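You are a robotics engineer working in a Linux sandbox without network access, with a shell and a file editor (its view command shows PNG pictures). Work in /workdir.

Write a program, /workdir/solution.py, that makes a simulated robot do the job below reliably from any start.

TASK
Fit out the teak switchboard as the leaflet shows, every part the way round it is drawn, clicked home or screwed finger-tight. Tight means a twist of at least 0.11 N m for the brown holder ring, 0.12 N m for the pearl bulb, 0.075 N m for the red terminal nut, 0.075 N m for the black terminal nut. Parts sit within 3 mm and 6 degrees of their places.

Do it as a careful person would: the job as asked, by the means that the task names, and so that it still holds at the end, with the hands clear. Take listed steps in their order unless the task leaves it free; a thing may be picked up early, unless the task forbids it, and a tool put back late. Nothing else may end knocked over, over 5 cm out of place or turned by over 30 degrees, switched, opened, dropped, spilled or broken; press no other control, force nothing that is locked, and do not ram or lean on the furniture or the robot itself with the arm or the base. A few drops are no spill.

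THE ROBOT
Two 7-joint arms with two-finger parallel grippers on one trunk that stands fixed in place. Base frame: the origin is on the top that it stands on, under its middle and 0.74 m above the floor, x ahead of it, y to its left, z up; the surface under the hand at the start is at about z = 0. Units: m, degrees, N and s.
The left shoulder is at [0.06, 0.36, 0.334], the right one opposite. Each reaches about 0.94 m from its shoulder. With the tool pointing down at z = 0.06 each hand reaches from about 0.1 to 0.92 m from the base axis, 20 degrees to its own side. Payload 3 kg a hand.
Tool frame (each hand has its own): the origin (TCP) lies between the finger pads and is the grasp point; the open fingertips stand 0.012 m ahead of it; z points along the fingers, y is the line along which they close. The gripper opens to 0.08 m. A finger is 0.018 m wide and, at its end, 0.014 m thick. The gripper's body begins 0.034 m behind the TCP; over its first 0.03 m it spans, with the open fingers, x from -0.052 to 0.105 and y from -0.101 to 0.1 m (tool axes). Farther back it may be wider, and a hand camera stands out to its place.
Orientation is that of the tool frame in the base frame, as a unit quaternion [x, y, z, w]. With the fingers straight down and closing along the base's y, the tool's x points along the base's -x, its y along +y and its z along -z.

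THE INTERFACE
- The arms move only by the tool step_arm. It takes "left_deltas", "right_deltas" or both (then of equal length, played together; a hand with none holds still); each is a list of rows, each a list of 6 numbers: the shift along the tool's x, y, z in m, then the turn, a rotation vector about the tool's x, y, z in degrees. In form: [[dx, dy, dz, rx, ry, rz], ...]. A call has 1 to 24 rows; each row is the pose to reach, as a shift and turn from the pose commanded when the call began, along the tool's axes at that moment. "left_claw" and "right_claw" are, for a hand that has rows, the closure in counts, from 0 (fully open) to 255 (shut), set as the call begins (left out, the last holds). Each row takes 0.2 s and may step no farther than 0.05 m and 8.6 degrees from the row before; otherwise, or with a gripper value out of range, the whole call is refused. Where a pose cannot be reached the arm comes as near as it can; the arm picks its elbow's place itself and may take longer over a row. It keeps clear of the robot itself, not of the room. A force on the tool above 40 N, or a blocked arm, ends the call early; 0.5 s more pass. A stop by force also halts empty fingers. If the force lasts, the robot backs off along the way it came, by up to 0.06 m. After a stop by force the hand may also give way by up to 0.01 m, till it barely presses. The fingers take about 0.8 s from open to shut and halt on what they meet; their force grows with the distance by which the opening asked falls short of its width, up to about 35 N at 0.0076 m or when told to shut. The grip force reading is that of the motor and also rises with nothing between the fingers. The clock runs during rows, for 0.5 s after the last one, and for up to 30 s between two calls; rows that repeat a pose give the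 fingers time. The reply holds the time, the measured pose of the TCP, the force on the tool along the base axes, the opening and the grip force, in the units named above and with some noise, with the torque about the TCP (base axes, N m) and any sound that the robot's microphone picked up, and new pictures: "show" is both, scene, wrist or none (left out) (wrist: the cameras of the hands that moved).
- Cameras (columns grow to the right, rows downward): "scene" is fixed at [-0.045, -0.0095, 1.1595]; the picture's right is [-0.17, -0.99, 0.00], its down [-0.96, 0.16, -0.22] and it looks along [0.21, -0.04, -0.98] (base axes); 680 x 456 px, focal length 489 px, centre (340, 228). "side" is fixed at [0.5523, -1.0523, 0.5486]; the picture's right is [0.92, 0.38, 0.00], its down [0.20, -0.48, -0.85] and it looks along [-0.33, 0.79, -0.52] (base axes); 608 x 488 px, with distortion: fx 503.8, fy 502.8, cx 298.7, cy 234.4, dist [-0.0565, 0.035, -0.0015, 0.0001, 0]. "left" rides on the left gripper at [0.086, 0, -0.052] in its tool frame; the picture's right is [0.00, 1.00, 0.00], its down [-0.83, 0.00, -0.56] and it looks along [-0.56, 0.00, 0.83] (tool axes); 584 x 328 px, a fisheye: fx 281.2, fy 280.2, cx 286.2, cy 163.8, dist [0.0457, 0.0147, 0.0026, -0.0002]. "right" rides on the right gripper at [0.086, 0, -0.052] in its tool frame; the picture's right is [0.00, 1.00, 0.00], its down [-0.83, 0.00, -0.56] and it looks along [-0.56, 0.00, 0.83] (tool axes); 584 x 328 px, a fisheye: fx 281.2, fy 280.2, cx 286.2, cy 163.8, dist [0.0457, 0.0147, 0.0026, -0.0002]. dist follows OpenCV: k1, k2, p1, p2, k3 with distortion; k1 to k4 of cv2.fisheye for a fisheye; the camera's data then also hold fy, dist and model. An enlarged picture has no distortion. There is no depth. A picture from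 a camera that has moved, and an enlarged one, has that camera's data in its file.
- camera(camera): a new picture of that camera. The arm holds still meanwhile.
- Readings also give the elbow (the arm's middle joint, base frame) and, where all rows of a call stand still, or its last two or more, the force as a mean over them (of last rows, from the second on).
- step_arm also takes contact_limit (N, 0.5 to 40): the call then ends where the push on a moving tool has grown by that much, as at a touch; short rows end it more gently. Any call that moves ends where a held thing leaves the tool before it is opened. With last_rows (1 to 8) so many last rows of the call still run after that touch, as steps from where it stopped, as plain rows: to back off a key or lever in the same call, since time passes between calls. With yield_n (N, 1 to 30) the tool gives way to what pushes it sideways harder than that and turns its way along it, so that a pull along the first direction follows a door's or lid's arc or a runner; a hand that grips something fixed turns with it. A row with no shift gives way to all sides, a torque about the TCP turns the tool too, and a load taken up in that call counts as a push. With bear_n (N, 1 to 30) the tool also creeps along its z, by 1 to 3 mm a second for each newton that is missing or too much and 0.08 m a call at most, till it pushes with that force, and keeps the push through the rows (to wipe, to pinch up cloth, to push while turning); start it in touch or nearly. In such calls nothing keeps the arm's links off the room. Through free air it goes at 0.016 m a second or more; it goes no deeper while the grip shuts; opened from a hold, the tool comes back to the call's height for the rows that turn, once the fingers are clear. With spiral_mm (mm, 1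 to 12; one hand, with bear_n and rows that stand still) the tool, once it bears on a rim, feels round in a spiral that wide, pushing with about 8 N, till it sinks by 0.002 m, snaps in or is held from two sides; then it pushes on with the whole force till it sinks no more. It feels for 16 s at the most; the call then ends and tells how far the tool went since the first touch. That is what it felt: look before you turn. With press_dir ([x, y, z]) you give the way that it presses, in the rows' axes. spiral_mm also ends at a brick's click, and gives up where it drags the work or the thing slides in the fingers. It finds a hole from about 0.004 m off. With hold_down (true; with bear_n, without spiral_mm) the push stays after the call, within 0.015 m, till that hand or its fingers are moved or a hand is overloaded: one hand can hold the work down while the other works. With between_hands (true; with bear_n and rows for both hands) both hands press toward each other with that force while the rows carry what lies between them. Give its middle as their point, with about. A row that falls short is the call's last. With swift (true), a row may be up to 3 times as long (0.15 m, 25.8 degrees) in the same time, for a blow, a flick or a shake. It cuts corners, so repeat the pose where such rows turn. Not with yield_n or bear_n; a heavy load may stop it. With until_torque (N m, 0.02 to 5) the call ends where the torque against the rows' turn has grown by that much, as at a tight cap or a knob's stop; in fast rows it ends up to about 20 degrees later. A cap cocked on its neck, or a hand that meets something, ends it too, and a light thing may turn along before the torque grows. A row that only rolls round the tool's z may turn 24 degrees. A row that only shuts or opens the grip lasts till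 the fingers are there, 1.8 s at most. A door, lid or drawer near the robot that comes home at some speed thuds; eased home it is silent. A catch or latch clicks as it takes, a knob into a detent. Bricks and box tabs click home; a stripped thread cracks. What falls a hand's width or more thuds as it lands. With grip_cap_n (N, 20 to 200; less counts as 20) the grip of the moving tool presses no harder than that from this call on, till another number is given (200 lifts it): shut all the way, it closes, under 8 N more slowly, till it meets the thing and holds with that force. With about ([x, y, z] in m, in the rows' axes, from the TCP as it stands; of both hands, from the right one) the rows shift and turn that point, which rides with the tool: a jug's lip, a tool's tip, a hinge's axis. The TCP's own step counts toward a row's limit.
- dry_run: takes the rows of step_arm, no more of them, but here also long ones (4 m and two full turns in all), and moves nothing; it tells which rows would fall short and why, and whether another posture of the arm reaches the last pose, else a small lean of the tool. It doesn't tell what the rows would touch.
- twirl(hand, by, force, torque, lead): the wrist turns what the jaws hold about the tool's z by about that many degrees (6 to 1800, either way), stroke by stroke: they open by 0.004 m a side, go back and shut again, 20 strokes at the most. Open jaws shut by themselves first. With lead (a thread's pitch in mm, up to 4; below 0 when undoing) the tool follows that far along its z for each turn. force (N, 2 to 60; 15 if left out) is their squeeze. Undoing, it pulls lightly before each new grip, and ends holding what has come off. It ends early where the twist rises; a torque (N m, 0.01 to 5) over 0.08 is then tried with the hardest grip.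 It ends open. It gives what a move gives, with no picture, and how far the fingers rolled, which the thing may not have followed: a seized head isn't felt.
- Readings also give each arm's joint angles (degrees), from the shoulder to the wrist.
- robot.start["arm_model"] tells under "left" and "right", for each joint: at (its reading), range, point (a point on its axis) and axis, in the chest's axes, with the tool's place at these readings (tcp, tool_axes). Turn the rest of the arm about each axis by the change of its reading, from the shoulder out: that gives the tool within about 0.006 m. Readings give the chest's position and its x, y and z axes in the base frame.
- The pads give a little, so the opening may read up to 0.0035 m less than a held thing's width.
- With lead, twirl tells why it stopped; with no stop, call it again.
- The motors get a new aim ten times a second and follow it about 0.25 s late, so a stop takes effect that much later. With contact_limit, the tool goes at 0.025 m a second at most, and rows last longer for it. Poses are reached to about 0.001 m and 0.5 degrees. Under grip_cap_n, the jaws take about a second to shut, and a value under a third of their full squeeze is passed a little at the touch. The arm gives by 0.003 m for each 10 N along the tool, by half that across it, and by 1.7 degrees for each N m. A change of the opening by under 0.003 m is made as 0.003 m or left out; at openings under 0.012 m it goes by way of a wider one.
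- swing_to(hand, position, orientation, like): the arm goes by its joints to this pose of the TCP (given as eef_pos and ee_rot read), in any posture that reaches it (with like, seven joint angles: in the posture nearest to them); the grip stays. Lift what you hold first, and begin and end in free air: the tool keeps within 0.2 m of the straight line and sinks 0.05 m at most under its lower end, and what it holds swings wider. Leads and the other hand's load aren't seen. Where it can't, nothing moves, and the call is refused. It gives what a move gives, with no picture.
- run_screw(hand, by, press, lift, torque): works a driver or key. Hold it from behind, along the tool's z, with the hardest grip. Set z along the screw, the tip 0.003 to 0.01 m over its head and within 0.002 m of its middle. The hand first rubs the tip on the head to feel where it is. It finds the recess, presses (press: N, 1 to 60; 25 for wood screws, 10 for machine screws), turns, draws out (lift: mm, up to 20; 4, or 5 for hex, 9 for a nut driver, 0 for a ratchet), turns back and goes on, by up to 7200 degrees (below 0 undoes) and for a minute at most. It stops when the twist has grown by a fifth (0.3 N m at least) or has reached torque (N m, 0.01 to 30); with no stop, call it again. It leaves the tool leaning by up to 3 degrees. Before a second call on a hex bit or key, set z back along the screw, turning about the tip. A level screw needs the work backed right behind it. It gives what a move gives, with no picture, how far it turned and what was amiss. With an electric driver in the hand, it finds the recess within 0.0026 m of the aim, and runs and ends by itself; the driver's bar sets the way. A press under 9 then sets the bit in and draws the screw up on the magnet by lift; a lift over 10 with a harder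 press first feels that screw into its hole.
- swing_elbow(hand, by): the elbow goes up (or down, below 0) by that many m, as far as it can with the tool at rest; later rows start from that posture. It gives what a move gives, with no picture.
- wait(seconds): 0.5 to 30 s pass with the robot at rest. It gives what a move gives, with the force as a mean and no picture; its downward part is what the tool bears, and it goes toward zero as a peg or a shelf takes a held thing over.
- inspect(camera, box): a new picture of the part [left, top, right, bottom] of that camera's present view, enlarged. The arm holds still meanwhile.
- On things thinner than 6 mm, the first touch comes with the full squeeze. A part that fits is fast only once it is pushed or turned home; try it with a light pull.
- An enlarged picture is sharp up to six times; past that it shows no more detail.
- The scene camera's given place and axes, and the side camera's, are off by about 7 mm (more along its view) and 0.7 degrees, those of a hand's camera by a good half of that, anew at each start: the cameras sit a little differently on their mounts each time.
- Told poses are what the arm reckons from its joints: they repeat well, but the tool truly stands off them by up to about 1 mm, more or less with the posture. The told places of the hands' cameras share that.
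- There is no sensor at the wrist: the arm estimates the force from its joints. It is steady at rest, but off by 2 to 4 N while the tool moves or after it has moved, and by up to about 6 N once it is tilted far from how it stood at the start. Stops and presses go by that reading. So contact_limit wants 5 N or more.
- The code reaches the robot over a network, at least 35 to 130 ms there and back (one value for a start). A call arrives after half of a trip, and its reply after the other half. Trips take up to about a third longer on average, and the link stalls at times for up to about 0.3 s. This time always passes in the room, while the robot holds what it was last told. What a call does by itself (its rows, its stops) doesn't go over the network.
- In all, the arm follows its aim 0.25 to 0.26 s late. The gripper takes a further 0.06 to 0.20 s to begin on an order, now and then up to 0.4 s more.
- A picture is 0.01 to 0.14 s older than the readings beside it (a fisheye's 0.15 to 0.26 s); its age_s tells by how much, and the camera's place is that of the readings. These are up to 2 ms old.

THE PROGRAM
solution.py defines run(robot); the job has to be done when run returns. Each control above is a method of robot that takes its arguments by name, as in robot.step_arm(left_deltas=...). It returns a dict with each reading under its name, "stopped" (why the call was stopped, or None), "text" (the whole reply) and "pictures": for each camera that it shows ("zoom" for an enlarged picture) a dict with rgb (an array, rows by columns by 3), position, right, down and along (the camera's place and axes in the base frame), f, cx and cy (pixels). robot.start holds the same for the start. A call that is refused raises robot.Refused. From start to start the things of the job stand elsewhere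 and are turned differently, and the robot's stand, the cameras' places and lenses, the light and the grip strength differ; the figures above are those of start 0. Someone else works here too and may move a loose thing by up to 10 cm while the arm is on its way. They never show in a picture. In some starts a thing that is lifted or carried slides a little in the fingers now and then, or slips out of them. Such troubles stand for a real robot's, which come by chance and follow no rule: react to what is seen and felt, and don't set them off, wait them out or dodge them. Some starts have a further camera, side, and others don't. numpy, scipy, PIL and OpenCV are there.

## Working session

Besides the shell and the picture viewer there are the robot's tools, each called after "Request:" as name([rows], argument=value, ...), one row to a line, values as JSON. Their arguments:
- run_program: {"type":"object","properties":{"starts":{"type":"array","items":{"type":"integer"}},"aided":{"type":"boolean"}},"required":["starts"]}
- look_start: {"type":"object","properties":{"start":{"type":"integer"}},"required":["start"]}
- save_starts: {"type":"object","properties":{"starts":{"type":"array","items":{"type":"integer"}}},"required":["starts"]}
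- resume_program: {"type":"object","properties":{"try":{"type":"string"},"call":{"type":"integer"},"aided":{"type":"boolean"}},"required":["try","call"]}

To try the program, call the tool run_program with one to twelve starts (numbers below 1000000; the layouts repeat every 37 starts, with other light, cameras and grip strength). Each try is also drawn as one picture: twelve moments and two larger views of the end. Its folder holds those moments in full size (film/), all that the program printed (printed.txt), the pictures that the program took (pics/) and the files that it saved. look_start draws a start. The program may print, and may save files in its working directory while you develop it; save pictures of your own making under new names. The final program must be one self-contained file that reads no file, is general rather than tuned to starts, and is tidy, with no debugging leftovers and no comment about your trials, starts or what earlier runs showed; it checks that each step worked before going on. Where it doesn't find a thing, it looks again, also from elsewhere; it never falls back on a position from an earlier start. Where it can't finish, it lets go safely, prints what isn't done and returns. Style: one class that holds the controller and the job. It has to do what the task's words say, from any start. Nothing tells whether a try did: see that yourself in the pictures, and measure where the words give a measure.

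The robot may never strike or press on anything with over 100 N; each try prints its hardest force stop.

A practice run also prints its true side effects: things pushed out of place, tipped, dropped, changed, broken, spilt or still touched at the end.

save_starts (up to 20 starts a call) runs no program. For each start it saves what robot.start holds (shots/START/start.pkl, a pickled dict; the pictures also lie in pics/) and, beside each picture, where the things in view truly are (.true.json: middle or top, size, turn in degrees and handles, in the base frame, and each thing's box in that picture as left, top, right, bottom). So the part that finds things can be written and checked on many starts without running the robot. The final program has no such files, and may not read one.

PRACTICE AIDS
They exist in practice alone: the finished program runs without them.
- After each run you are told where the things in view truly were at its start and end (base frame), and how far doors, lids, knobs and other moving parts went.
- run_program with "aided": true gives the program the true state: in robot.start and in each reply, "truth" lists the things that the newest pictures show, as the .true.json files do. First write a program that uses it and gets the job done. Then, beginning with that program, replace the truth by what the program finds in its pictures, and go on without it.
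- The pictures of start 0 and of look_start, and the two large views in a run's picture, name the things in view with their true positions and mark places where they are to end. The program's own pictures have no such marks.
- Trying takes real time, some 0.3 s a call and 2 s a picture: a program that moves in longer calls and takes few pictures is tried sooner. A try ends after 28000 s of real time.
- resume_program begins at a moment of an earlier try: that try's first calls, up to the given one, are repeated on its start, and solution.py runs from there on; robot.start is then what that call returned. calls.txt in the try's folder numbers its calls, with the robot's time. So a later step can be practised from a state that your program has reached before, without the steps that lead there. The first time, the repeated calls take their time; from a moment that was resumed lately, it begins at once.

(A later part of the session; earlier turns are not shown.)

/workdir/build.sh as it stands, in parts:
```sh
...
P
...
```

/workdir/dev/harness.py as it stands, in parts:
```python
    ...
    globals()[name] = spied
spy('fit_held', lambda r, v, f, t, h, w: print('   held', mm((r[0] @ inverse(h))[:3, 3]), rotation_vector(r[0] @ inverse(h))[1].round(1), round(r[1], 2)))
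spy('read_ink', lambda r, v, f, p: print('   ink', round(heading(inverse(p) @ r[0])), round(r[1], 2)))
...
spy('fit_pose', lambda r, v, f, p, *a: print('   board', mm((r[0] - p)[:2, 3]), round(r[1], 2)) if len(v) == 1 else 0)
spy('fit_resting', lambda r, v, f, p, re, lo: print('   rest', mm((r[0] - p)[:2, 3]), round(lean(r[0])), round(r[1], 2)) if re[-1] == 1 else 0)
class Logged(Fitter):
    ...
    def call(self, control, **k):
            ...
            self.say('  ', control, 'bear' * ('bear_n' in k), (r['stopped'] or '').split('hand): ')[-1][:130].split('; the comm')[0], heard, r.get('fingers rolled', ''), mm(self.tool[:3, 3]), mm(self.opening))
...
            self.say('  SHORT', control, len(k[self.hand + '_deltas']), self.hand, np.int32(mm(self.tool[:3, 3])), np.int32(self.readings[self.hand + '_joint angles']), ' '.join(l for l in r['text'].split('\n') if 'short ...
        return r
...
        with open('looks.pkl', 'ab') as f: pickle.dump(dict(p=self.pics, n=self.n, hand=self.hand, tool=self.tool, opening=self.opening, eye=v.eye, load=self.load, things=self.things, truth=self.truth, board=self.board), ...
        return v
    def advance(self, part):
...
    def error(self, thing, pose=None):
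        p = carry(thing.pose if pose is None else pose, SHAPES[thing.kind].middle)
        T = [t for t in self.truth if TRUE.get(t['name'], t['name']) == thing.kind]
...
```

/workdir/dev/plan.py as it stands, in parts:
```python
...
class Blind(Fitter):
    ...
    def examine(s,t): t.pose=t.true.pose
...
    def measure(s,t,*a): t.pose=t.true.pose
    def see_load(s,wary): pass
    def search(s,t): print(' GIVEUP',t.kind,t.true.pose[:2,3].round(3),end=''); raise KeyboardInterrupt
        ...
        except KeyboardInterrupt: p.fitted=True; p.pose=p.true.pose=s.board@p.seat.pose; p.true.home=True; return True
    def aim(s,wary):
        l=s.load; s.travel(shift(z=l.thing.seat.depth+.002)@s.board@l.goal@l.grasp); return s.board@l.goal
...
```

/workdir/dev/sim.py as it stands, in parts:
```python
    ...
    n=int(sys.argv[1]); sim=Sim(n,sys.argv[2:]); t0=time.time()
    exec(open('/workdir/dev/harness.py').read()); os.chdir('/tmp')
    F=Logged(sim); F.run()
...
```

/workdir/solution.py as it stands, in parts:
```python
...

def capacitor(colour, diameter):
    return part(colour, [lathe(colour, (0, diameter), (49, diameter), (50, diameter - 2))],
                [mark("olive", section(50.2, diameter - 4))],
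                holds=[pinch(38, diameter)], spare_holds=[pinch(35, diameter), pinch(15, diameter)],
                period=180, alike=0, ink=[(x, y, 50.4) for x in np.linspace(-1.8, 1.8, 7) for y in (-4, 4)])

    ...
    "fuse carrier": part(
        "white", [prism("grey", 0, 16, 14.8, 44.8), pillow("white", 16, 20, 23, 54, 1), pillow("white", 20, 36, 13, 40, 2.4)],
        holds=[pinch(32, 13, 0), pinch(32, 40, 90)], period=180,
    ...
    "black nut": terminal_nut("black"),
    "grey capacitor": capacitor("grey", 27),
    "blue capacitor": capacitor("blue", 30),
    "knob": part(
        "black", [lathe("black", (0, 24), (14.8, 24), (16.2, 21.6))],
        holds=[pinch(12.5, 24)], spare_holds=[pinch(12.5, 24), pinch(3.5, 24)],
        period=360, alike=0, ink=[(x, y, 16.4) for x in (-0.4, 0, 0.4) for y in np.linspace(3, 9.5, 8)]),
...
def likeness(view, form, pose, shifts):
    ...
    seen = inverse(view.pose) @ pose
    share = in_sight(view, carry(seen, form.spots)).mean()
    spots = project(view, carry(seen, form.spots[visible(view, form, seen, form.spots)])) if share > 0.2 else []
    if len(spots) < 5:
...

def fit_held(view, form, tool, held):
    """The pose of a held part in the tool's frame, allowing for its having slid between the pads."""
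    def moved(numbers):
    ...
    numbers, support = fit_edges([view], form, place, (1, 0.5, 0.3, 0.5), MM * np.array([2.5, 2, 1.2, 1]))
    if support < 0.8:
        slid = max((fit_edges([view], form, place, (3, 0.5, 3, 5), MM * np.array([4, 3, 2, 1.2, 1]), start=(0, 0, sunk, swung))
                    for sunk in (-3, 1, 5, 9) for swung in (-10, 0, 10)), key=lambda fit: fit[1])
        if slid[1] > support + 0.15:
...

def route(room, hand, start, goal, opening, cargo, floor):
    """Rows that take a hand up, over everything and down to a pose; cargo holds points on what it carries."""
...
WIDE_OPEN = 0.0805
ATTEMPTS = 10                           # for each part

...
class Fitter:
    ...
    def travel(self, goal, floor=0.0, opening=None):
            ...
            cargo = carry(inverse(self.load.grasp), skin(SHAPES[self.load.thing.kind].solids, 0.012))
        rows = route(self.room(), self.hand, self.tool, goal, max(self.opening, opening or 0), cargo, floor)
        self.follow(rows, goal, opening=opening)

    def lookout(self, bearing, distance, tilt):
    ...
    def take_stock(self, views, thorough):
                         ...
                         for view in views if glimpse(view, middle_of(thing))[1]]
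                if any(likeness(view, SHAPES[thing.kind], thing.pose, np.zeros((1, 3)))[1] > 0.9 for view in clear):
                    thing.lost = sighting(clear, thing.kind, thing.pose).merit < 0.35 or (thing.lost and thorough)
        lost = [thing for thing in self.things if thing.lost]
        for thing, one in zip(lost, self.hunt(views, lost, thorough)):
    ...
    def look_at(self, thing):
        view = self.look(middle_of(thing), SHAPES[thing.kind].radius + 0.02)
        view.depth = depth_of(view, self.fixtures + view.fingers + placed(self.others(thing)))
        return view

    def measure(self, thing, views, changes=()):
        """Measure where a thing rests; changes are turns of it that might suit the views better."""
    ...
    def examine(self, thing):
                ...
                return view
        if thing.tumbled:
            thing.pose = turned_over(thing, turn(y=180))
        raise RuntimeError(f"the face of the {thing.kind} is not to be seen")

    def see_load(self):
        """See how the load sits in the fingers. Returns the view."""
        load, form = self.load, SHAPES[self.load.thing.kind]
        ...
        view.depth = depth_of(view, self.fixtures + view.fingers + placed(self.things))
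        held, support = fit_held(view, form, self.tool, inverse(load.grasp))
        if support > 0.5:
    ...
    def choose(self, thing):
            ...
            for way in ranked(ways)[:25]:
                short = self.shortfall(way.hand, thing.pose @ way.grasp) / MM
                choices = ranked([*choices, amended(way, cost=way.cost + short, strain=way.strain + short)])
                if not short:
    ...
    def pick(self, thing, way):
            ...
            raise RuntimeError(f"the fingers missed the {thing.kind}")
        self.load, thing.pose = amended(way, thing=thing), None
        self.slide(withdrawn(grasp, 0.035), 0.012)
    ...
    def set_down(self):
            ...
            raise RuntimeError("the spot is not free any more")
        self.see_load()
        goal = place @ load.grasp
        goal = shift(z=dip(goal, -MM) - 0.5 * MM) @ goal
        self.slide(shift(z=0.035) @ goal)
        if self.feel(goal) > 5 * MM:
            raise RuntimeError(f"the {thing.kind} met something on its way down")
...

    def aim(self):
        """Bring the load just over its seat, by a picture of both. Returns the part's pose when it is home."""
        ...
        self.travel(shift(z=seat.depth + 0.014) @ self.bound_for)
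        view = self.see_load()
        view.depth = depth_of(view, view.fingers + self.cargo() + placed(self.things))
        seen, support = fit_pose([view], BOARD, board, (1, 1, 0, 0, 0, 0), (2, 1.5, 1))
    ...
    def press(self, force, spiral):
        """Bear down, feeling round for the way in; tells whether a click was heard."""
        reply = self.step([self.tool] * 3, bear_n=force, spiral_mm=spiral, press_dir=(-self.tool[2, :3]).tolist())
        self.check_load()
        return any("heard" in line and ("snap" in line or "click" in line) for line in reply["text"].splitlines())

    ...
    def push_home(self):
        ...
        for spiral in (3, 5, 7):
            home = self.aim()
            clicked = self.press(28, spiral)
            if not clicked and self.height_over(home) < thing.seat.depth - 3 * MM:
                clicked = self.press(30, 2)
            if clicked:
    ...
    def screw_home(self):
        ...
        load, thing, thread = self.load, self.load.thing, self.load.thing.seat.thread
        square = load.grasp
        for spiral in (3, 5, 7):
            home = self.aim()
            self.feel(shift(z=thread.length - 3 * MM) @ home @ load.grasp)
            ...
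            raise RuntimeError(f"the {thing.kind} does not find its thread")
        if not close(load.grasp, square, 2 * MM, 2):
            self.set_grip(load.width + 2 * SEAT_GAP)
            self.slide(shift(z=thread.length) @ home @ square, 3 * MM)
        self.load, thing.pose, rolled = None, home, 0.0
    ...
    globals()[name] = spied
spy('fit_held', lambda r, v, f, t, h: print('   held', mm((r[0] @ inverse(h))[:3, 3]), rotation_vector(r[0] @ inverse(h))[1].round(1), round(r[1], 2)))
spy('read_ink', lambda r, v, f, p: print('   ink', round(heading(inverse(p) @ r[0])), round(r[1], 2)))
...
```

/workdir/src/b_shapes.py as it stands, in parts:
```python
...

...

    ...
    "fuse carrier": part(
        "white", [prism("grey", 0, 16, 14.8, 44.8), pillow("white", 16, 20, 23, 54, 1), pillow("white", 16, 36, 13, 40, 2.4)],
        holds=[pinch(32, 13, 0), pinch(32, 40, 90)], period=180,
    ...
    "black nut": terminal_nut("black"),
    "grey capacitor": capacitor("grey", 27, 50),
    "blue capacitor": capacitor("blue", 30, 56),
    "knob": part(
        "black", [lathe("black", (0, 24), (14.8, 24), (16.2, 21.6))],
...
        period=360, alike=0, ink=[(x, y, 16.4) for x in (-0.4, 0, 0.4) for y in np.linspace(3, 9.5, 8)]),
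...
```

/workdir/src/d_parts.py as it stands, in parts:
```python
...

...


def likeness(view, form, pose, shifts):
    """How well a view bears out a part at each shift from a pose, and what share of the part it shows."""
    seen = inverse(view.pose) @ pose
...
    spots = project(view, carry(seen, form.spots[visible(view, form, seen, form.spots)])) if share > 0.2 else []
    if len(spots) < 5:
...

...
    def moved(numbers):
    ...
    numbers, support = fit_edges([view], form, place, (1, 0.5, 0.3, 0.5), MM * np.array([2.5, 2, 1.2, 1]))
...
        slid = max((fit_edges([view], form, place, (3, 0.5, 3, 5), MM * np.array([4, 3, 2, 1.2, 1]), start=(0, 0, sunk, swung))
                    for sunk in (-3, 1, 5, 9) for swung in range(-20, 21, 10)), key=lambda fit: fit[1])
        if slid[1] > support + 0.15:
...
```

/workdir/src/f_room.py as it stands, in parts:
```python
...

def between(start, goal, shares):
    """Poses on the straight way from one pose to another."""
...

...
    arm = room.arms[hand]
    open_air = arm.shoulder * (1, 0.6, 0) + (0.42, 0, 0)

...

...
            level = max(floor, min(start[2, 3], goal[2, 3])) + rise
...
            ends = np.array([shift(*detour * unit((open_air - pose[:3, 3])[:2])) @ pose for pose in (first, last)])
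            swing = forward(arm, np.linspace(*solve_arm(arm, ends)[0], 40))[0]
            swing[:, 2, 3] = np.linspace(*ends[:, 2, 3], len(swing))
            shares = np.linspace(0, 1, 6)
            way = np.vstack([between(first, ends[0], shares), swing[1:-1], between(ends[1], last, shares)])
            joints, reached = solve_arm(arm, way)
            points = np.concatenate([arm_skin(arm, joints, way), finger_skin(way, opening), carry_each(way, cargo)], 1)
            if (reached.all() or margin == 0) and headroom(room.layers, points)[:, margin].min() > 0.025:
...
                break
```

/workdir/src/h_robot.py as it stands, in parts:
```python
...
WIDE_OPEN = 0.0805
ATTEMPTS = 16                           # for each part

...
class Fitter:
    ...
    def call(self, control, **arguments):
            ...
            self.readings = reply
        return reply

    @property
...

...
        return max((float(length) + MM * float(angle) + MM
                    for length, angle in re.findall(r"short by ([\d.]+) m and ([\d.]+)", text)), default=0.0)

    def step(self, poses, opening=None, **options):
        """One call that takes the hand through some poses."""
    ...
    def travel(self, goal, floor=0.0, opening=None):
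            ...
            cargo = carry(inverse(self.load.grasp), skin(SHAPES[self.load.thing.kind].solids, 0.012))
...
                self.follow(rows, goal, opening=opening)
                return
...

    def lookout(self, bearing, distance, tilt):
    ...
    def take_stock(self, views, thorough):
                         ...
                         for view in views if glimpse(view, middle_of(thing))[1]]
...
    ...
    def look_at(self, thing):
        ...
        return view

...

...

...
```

```bash
cd /workdir; cat dev/edit.py; cat > /tmp/e1.py <<'E'
exec(open('/workdir/dev/edit.py').read())
sub('b_shapes.py','''def capacitor(colour, diameter):
    return part(colour, [lathe(colour, (0, diameter), (49, diameter), (50, diameter - 2))],
                [mark("olive", section(50.2, diameter - 4))],
                holds=[pinch(38, diameter)], spare_holds=[pinch(35, diameter), pinch(15, diameter)],
                period=180, alike=0, ink=[(x, y, 50.4) for x in np.linspace(-1.8, 1.8, 7) for y in (-4, 4)])''',
'''def capacitor(colour, diameter, height):
    return part(colour, [lathe(colour, (0, diameter), (height - 1, diameter), (height, diameter - 2))],
                [mark("olive", section(height + 0.2, diameter - 4))],
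                holds=[pinch(height - 12, diameter)], spare_holds=[pinch(height - 15, diameter), pinch(15, diameter)],
                period=180, alike=0, ink=[(x, y, height + 0.4) for x in np.linspace(-1.8, 1.8, 7) for y in (-4, 4)])''')
sub('b_shapes.py','capacitor("grey", 27)','capacitor("grey", 27, 50)')
sub('b_shapes.py','capacitor("blue", 30)','capacitor("blue", 30, 56)')
sub('b_shapes.py','pillow("white", 20, 36, 13, 40, 2.4)','pillow("white", 16, 36, 13, 40, 2.4)')
sub('b_shapes.py','''        holds=[pinch(12.5, 24)], spare_holds=[pinch(12.5, 24), pinch(3.5, 24)],''',
'''        holds=[pinch(12.5, 24, 22.5 + 45 * flat) for flat in range(4)], spare_holds=[pinch(12.5, 24), pinch(3.5, 24)],''')
sub('d_parts.py','''def fit_held(view, form, tool, held):
    """The pose of a held part in the tool's frame, allowing for its having slid between the pads."""''',
'''def fit_held(view, form, tool, held, wary):
    """The pose of a held part in the tool's frame; wary makes it readier to believe that the part has slid."""''')
sub('d_parts.py','''    if support < 0.8:
        slid''','''    if support < (0.8 if wary else 0.6):
        slid''')
sub('d_parts.py','for swung in (-10, 0, 10))','for swung in range(-20, 21, 10))')
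cut('f_room.py','def raised(','def between(','')
s=open('/workdir/src/f_room.py').read(); s=s[:s.index('def route(')]+'''def routes(room, hand, start, goal, opening, cargo, floor):
    """Lists of rows that take a hand up, over everything and down to a pose; cargo holds points on its load."""
    arm = room.arms[hand]
    open_air = arm.shoulder * (1, 0.6, 0) + (0.42, 0, 0)

    def raised(pose, level, plumb):
        way = np.array([0, 0, 1]) if plumb else way_out(pose)
        return shift(*way * max(0, level - pose[2, 3]) / max(way[2], 0.3)) @ pose

    for margin, detour, plumb in itertools.product((3, 1, 0), (0, 0.12), (False, True)):
        for rise in np.arange(0, 0.34, 0.03):
            level = max(floor, min(start[2, 3], goal[2, 3])) + rise
            first, last = raised(start, level, plumb), raised(goal, level, plumb)
            ends = np.array([shift(*detour * unit((open_air - pose[:3, 3])[:2])) @ pose for pose in (first, last)])
            swing = forward(arm, np.linspace(*solve_arm(arm, ends)[0], 40))[0]
            swing[:, 2, 3] = np.linspace(*ends[:, 2, 3], len(swing))
            shares = np.linspace(0, 1, 6)
            way = np.vstack([between(first, ends[0], shares), swing[1:-1], between(ends[1], last, shares)])
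            joints, reached = solve_arm(arm, way)
            points = np.concatenate([arm_skin(arm, joints, way), finger_skin(way, opening), carry_each(way, cargo)], 1)
            if (reached.all() or margin == 0) and headroom(room.layers, points)[:, margin].min() > 0.025:
                ramps = np.vstack([between(start, first, shares[1:]), between(goal, last, shares[1:])])
                if plumb or headroom(room.layers, arm_skin(arm, solve_arm(arm, ramps)[0], ramps))[:, 0].min() > 0:
                    yield paced(np.array([start, first]), 0.035) + paced(way, 0.044) + paced(np.array([last, goal]), 0.025)
                break
'''
open('/workdir/src/f_room.py','w').write(s)
cut('h_robot.py','    def shortfall(','    def step(','''    def shortfall(self, poses):
        """By how much the working hand would miss some poses on a way through them; a degree counts as a millimetre."""
        poses = poses[::-1][::1 + len(poses) // 24][::-1]
        text = self.call("dry_run", **self.rows(poses))["text"]
        return max((float(length) + MM * float(angle) + MM
                    for length, angle in re.findall(r"short by ([\\d.]+) m and ([\\d.]+)", text)), default=0.0)

''')
sub('h_robot.py','''        rows = route(self.room(), self.hand, self.tool, goal, max(self.opening, opening or 0), cargo, floor)
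        self.follow(rows, goal, opening=opening)
''','''        for rows in routes(self.room(), self.hand, self.tool, goal, max(self.opening, opening or 0), cargo, floor):
            if not self.shortfall(rows):
                self.follow(rows, goal, opening=opening)
                return
        raise RuntimeError(f"the {self.hand} hand has no free way")
''')
sub('h_robot.py','''                short = self.shortfall(way.hand, thing.pose @ way.grasp) / MM
''','''                grasp = thing.pose @ way.grasp
                cramped = way.hand == self.hand and grasp[0, 3] < 0.3 and close(self.tool, grasp, 0.15, 60)
                short = self.shortfall([withdrawn(grasp, 0.04), grasp]) / MM if cramped else 0
''')
sub('h_robot.py','''                if any(likeness(view, SHAPES[thing.kind], thing.pose, np.zeros((1, 3)))[1] > 0.9 for view in clear):
                    thing.lost = sighting(clear, thing.kind, thing.pose).merit < 0.35 or (thing.lost and thorough)
''','''                if any(share_shown(view, SHAPES[thing.kind], thing.pose) > 0.9 for view in clear):
                    thing.lost = fit_resting(clear, SHAPES[thing.kind], thing.pose)[1] < 0.3 or (thing.lost and thorough)
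''')
sub('d_parts.py','''def likeness(view, form, pose, shifts):''','''def share_shown(view, form, pose):
    return in_sight(view, carry(inverse(view.pose) @ pose, form.spots)).mean()


def likeness(view, form, pose, shifts):''')
sub('d_parts.py','''    share = in_sight(view, carry(seen, form.spots)).mean()
''','''    share = share_shown(view, form, pose)
''')
sub('h_robot.py','''        view.depth = depth_of(view, self.fixtures + view.fingers + placed(self.others(thing)))
        return view

    def measure''','''        view.depth = depth_of(view, self.fixtures + view.fingers + self.cargo() + placed(self.others(thing)))
        view.blocked = share_shown(view, SHAPES[thing.kind], thing.pose) < 0.5
        return view

    def measure''')
sub('h_robot.py','''            view = self.look_at(thing)
            self.measure(thing, [view], changes''','''            view = self.look_at(thing)
            if view.blocked:
                continue
            self.measure(thing, [view], changes''')
sub('h_robot.py','''        if thing.tumbled:
            thing.pose = turned_over(thing, turn(y=180))''','''        if thing.tumbled and not view.blocked:
            thing.pose = turned_over(thing, turn(y=180))''')
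sub('h_robot.py','''        self.measure(thing, [second])
        if thing.loose or self.tool[2, 0] < -0.1:
            self.measure(thing, [first, second])
''','''        if not second.blocked:
            self.measure(thing, [second])
            if thing.loose or self.tool[2, 0] < -0.1:
                self.measure(thing, [first, second])
''')
sub('h_robot.py','''    def see_load(self):''','''    def see_load(self, wary):''')
sub('h_robot.py','fit_held(view, form, self.tool, inverse(load.grasp))','fit_held(view, form, self.tool, inverse(load.square), wary)')
sub('h_robot.py','amended(way, thing=thing), None','amended(way, thing=thing, square=way.grasp), None')
sub('h_robot.py','''        self.see_load()
        goal = place @ load.grasp
''','''        for rest in self.rests_for(thing):
            if np.linalg.norm(rest - place[:3, 3]) < 0.01:
                self.measure(self.round_rest, [self.look_at(self.round_rest)])
                place = shift(*self.round_rest.pose[:3, 3] - rest) @ place
        self.see_load(wary=not close(load.grasp, load.square, 3 * MM, 3))
        goal = place @ load.grasp
''')
sub('h_robot.py','''        if self.feel(goal) > 5 * MM:''','''        if self.feel(goal) > 0.01:''')
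sub('h_robot.py','''    def aim(self):''','''    def aim(self, wary):''')
sub('h_robot.py','''        view = self.see_load()
''','''        view = self.see_load(wary)
        if not close(load.grasp, load.square, 0.012, 8):
            raise RuntimeError(f"the {seat.kind} has shifted in the fingers")
''')
sub('h_robot.py','''        return any("heard" in line and ("snap" in line or "click" in line) for line in reply["text"].splitlines())''',
'''        return bool(re.search(r"heard: .*(snap|click)\\w*$", reply["text"], re.MULTILINE))''')
sub('h_robot.py','tells whether a click was heard','tells whether the last sound was a click')
sub('h_robot.py','''            home = self.aim()
            clicked = self.press(28, spiral)''','''            home = self.aim(wary=spiral > 3)
            clicked = self.press(20, spiral)''')
sub('h_robot.py','clicked = self.press(30, 2)','clicked = self.press(29, 1)')
sub('h_robot.py','''        square = load.grasp
        for spiral in (3, 5, 7):
            home = self.aim()''','''        for spiral in (3, 5, 7):
            home = self.aim(wary=spiral > 3)''')
sub('h_robot.py','close(load.grasp, square, 2 * MM, 2)','close(load.grasp, load.square, 2 * MM, 2)')
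sub('h_robot.py','@ home @ square, 3 * MM)','@ home @ load.square, 3 * MM)')
sub('h_robot.py','ATTEMPTS = 10 ','ATTEMPTS = 16 ')
sub('/workdir/dev/harness.py','''        return r
    def error''','''        if 'short' in r['text'] and 'every row is in reach' not in r['text']:
            self.say('  SHORT', control, len(k[self.hand + '_deltas']), self.hand, np.int32(mm(self.tool[:3, 3])), np.int32(self.readings[self.hand + '_joint angles']), ' '.join(l for l in r['text'].split('\\n') if 'short' in l or control == 'dry_run')[:700])
        return r
    def look(self, *a):
        v = super().look(*a)
        with open('looks.pkl', 'ab') as f: pickle.dump(dict(p=self.pics, n=self.n, hand=self.hand, tool=self.tool, opening=self.opening, eye=v.eye, load=self.load, things=self.things, truth=self.truth, board=self.board), f)
        return v
    def advance(self, part):
        with open('states.pkl', 'ab') as f: pickle.dump({k: v for k, v in vars(self).items() if k not in ('robot', 'readings', 'relief', 't0')}, f)
        return super().advance(part)
    def error''')
sub('/workdir/dev/harness.py','''    def see_load(self):
        r = super().see_load();''','''    def see_load(self, wary):
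        r = super().see_load(wary);''')
sub('/workdir/dev/harness.py','lambda r, v, f, t, h:','lambda r, v, f, t, h, w:')
sub('/workdir/dev/plan.py','def see_load(s)','def see_load(s,wary)')
sub('/workdir/dev/plan.py','def aim(s)','def aim(s,wary)')
sub('/workdir/dev/plan.py','def look_at(s,t): pass','def look_at(s,t): return Record(blocked=False)')
E
python /tmp/e1.py; grep -n "raised" src/*.py; grep -n "dry_run" -A8 dev/sim.py | head -30
```

```text
def sub(f,a,b):
    f='/workdir/src/'+f if '/' not in f else f
    s=open(f).read(); assert s.count(a)==1,(f,a,s.count(a)); open(f,'w').write(s.replace(a,b))
def cut(f,a,b,new):
    f='/workdir/src/'+f if '/' not in f else f
    s=open(f).read(); i=s.index(a); j=s.index(b,i) if b else len(s); open(f,'w').write(s[:i]+new+s[j:])
src/b_shapes.py:24:    """The pose raised or lowered till the shape touches a level."""
src/f_room.py:98:    def raised(pose, level, plumb):
src/f_room.py:105:            first, last = raised(start, level, plumb), raised(goal, level, plumb)
src/h_robot.py:259:                raised = [shift(z=BOARD_HEIGHT) @ stance for stance in form.attitudes + form.leanings]
src/h_robot.py:260:                stances = (form.attitudes[:1], form.attitudes[1:], form.leanings, raised)[stage]
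66:    def dry_run(s,**k): return dict(text='',stopped=None)
67-    def twirl(s,hand,by,**k):
68-        t,_=s.held.pop(hand); q=s.seat(t); t.pose=s.B@q.pose; t.home=True; n=360*q.thread.length/MM/q.thread.pitch
69-        s.st=dict(s.st,stopped='rose to the torque asked for'); s.st['fingers rolled']=n; s.st[hand+'_grip_width']+=.009; s.st['time_s']+=n/15; s.put(hand,s.tool(hand)@turn(z=70)); return s.st
70-    def inspect(s,camera,box):
71-        assert 0<=box[0]<box[2]<=584 and 0<=box[1]<box[3]<=328,box
72-        s.pics+=1; L=s.start['pictures'][camera]; c=(np.add(box[:2],box[2:])/2-(L['cx'],L['cy']))/L['f']; sz=np.subtract(box[2:],box[:2])
73-        C=s.tool(camera)@MOUNT@turn(x=-np.degrees(c[1]),y=np.degrees(c[0])); size=np.int32(sz/sz.max()*584+.5); f=292/np.tan(min(sz.max()/2/L['f'],.92))
74-        v=Record(f=f,centre=size/2-.5); im=np.full((*size[::-1],3),120,'u1'); back=inverse(C@shift(.002,-.002,.003)@turn(.3,-.2,.2))
```

```bash
cd /workdir; export OMP_NUM_THREADS=1 OPENBLAS_NUM_THREADS=1; ./build.sh dev/harness.py; (cd /tmp; timeout 300 python /workdir/dev/sim.py 3 > /tmp/sim0.txt 2>&1 &) ; timeout 250 python dev/plan.py 10 5 23 2>&1 | tail -20; echo; grep -E "Setback|Error|Trace|!!" /tmp/sim0.txt; tail -3 /tmp/sim0.txt
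```

```text
1825 solution.py

10: 44 whis*4 outo*3 redn*4 blan*4 bluc*3 test*6 test*3 knok*2 holr*2 bulb*-2 (1177s 50) 
5: 44 blan*8 test*7 test*3 knok*4 holr*4 bulb*-1 (1054s 32) 
23: 44 reds*2 gres*2 regr*2 outo*2 fusc*2 fusc*3 grec*4 bluc*2 test*6 test*4 knok*5 (1266s 66) 
Traceback (most recent call last):
TypeError: <lambda>() missing 2 required positional arguments: 're' and 'lo'
                 ~~~~~~~~~~~^^^^^^^^^^^^^^^^^^^^^^^^^^^^^^^^^^^^^^^
  File "<string>", line 9, in spied
TypeError: <lambda>() missing 2 required positional arguments: 're' and 'lo'
```

```bash
cd /workdir; export OMP_NUM_THREADS=1 OPENBLAS_NUM_THREADS=1; sed -i 's/lambda r, v, f, p, re, lo:/lambda r, v, f, p, re=(0,), lo=0:/' dev/harness.py; ./build.sh dev/harness.py; (cd /tmp; timeout 300 python /workdir/dev/sim.py 3 > /tmp/sim0.txt 2>&1); grep -E "Setback|Error|Trace|!!" /tmp/sim0.txt; tail -3 /tmp/sim0.txt; ls STOP 2>&1
```

```text
1825 solution.py
[540 p128 1202s]    twirl  rose to the torque asked for [] 950.0 [416.4 181.4 111.4] 52.7
The switchboard is fitted out.
sim 1209 real 80 pics 128 MB 218 left []
ls: cannot access 'STOP': No such file or directory
```

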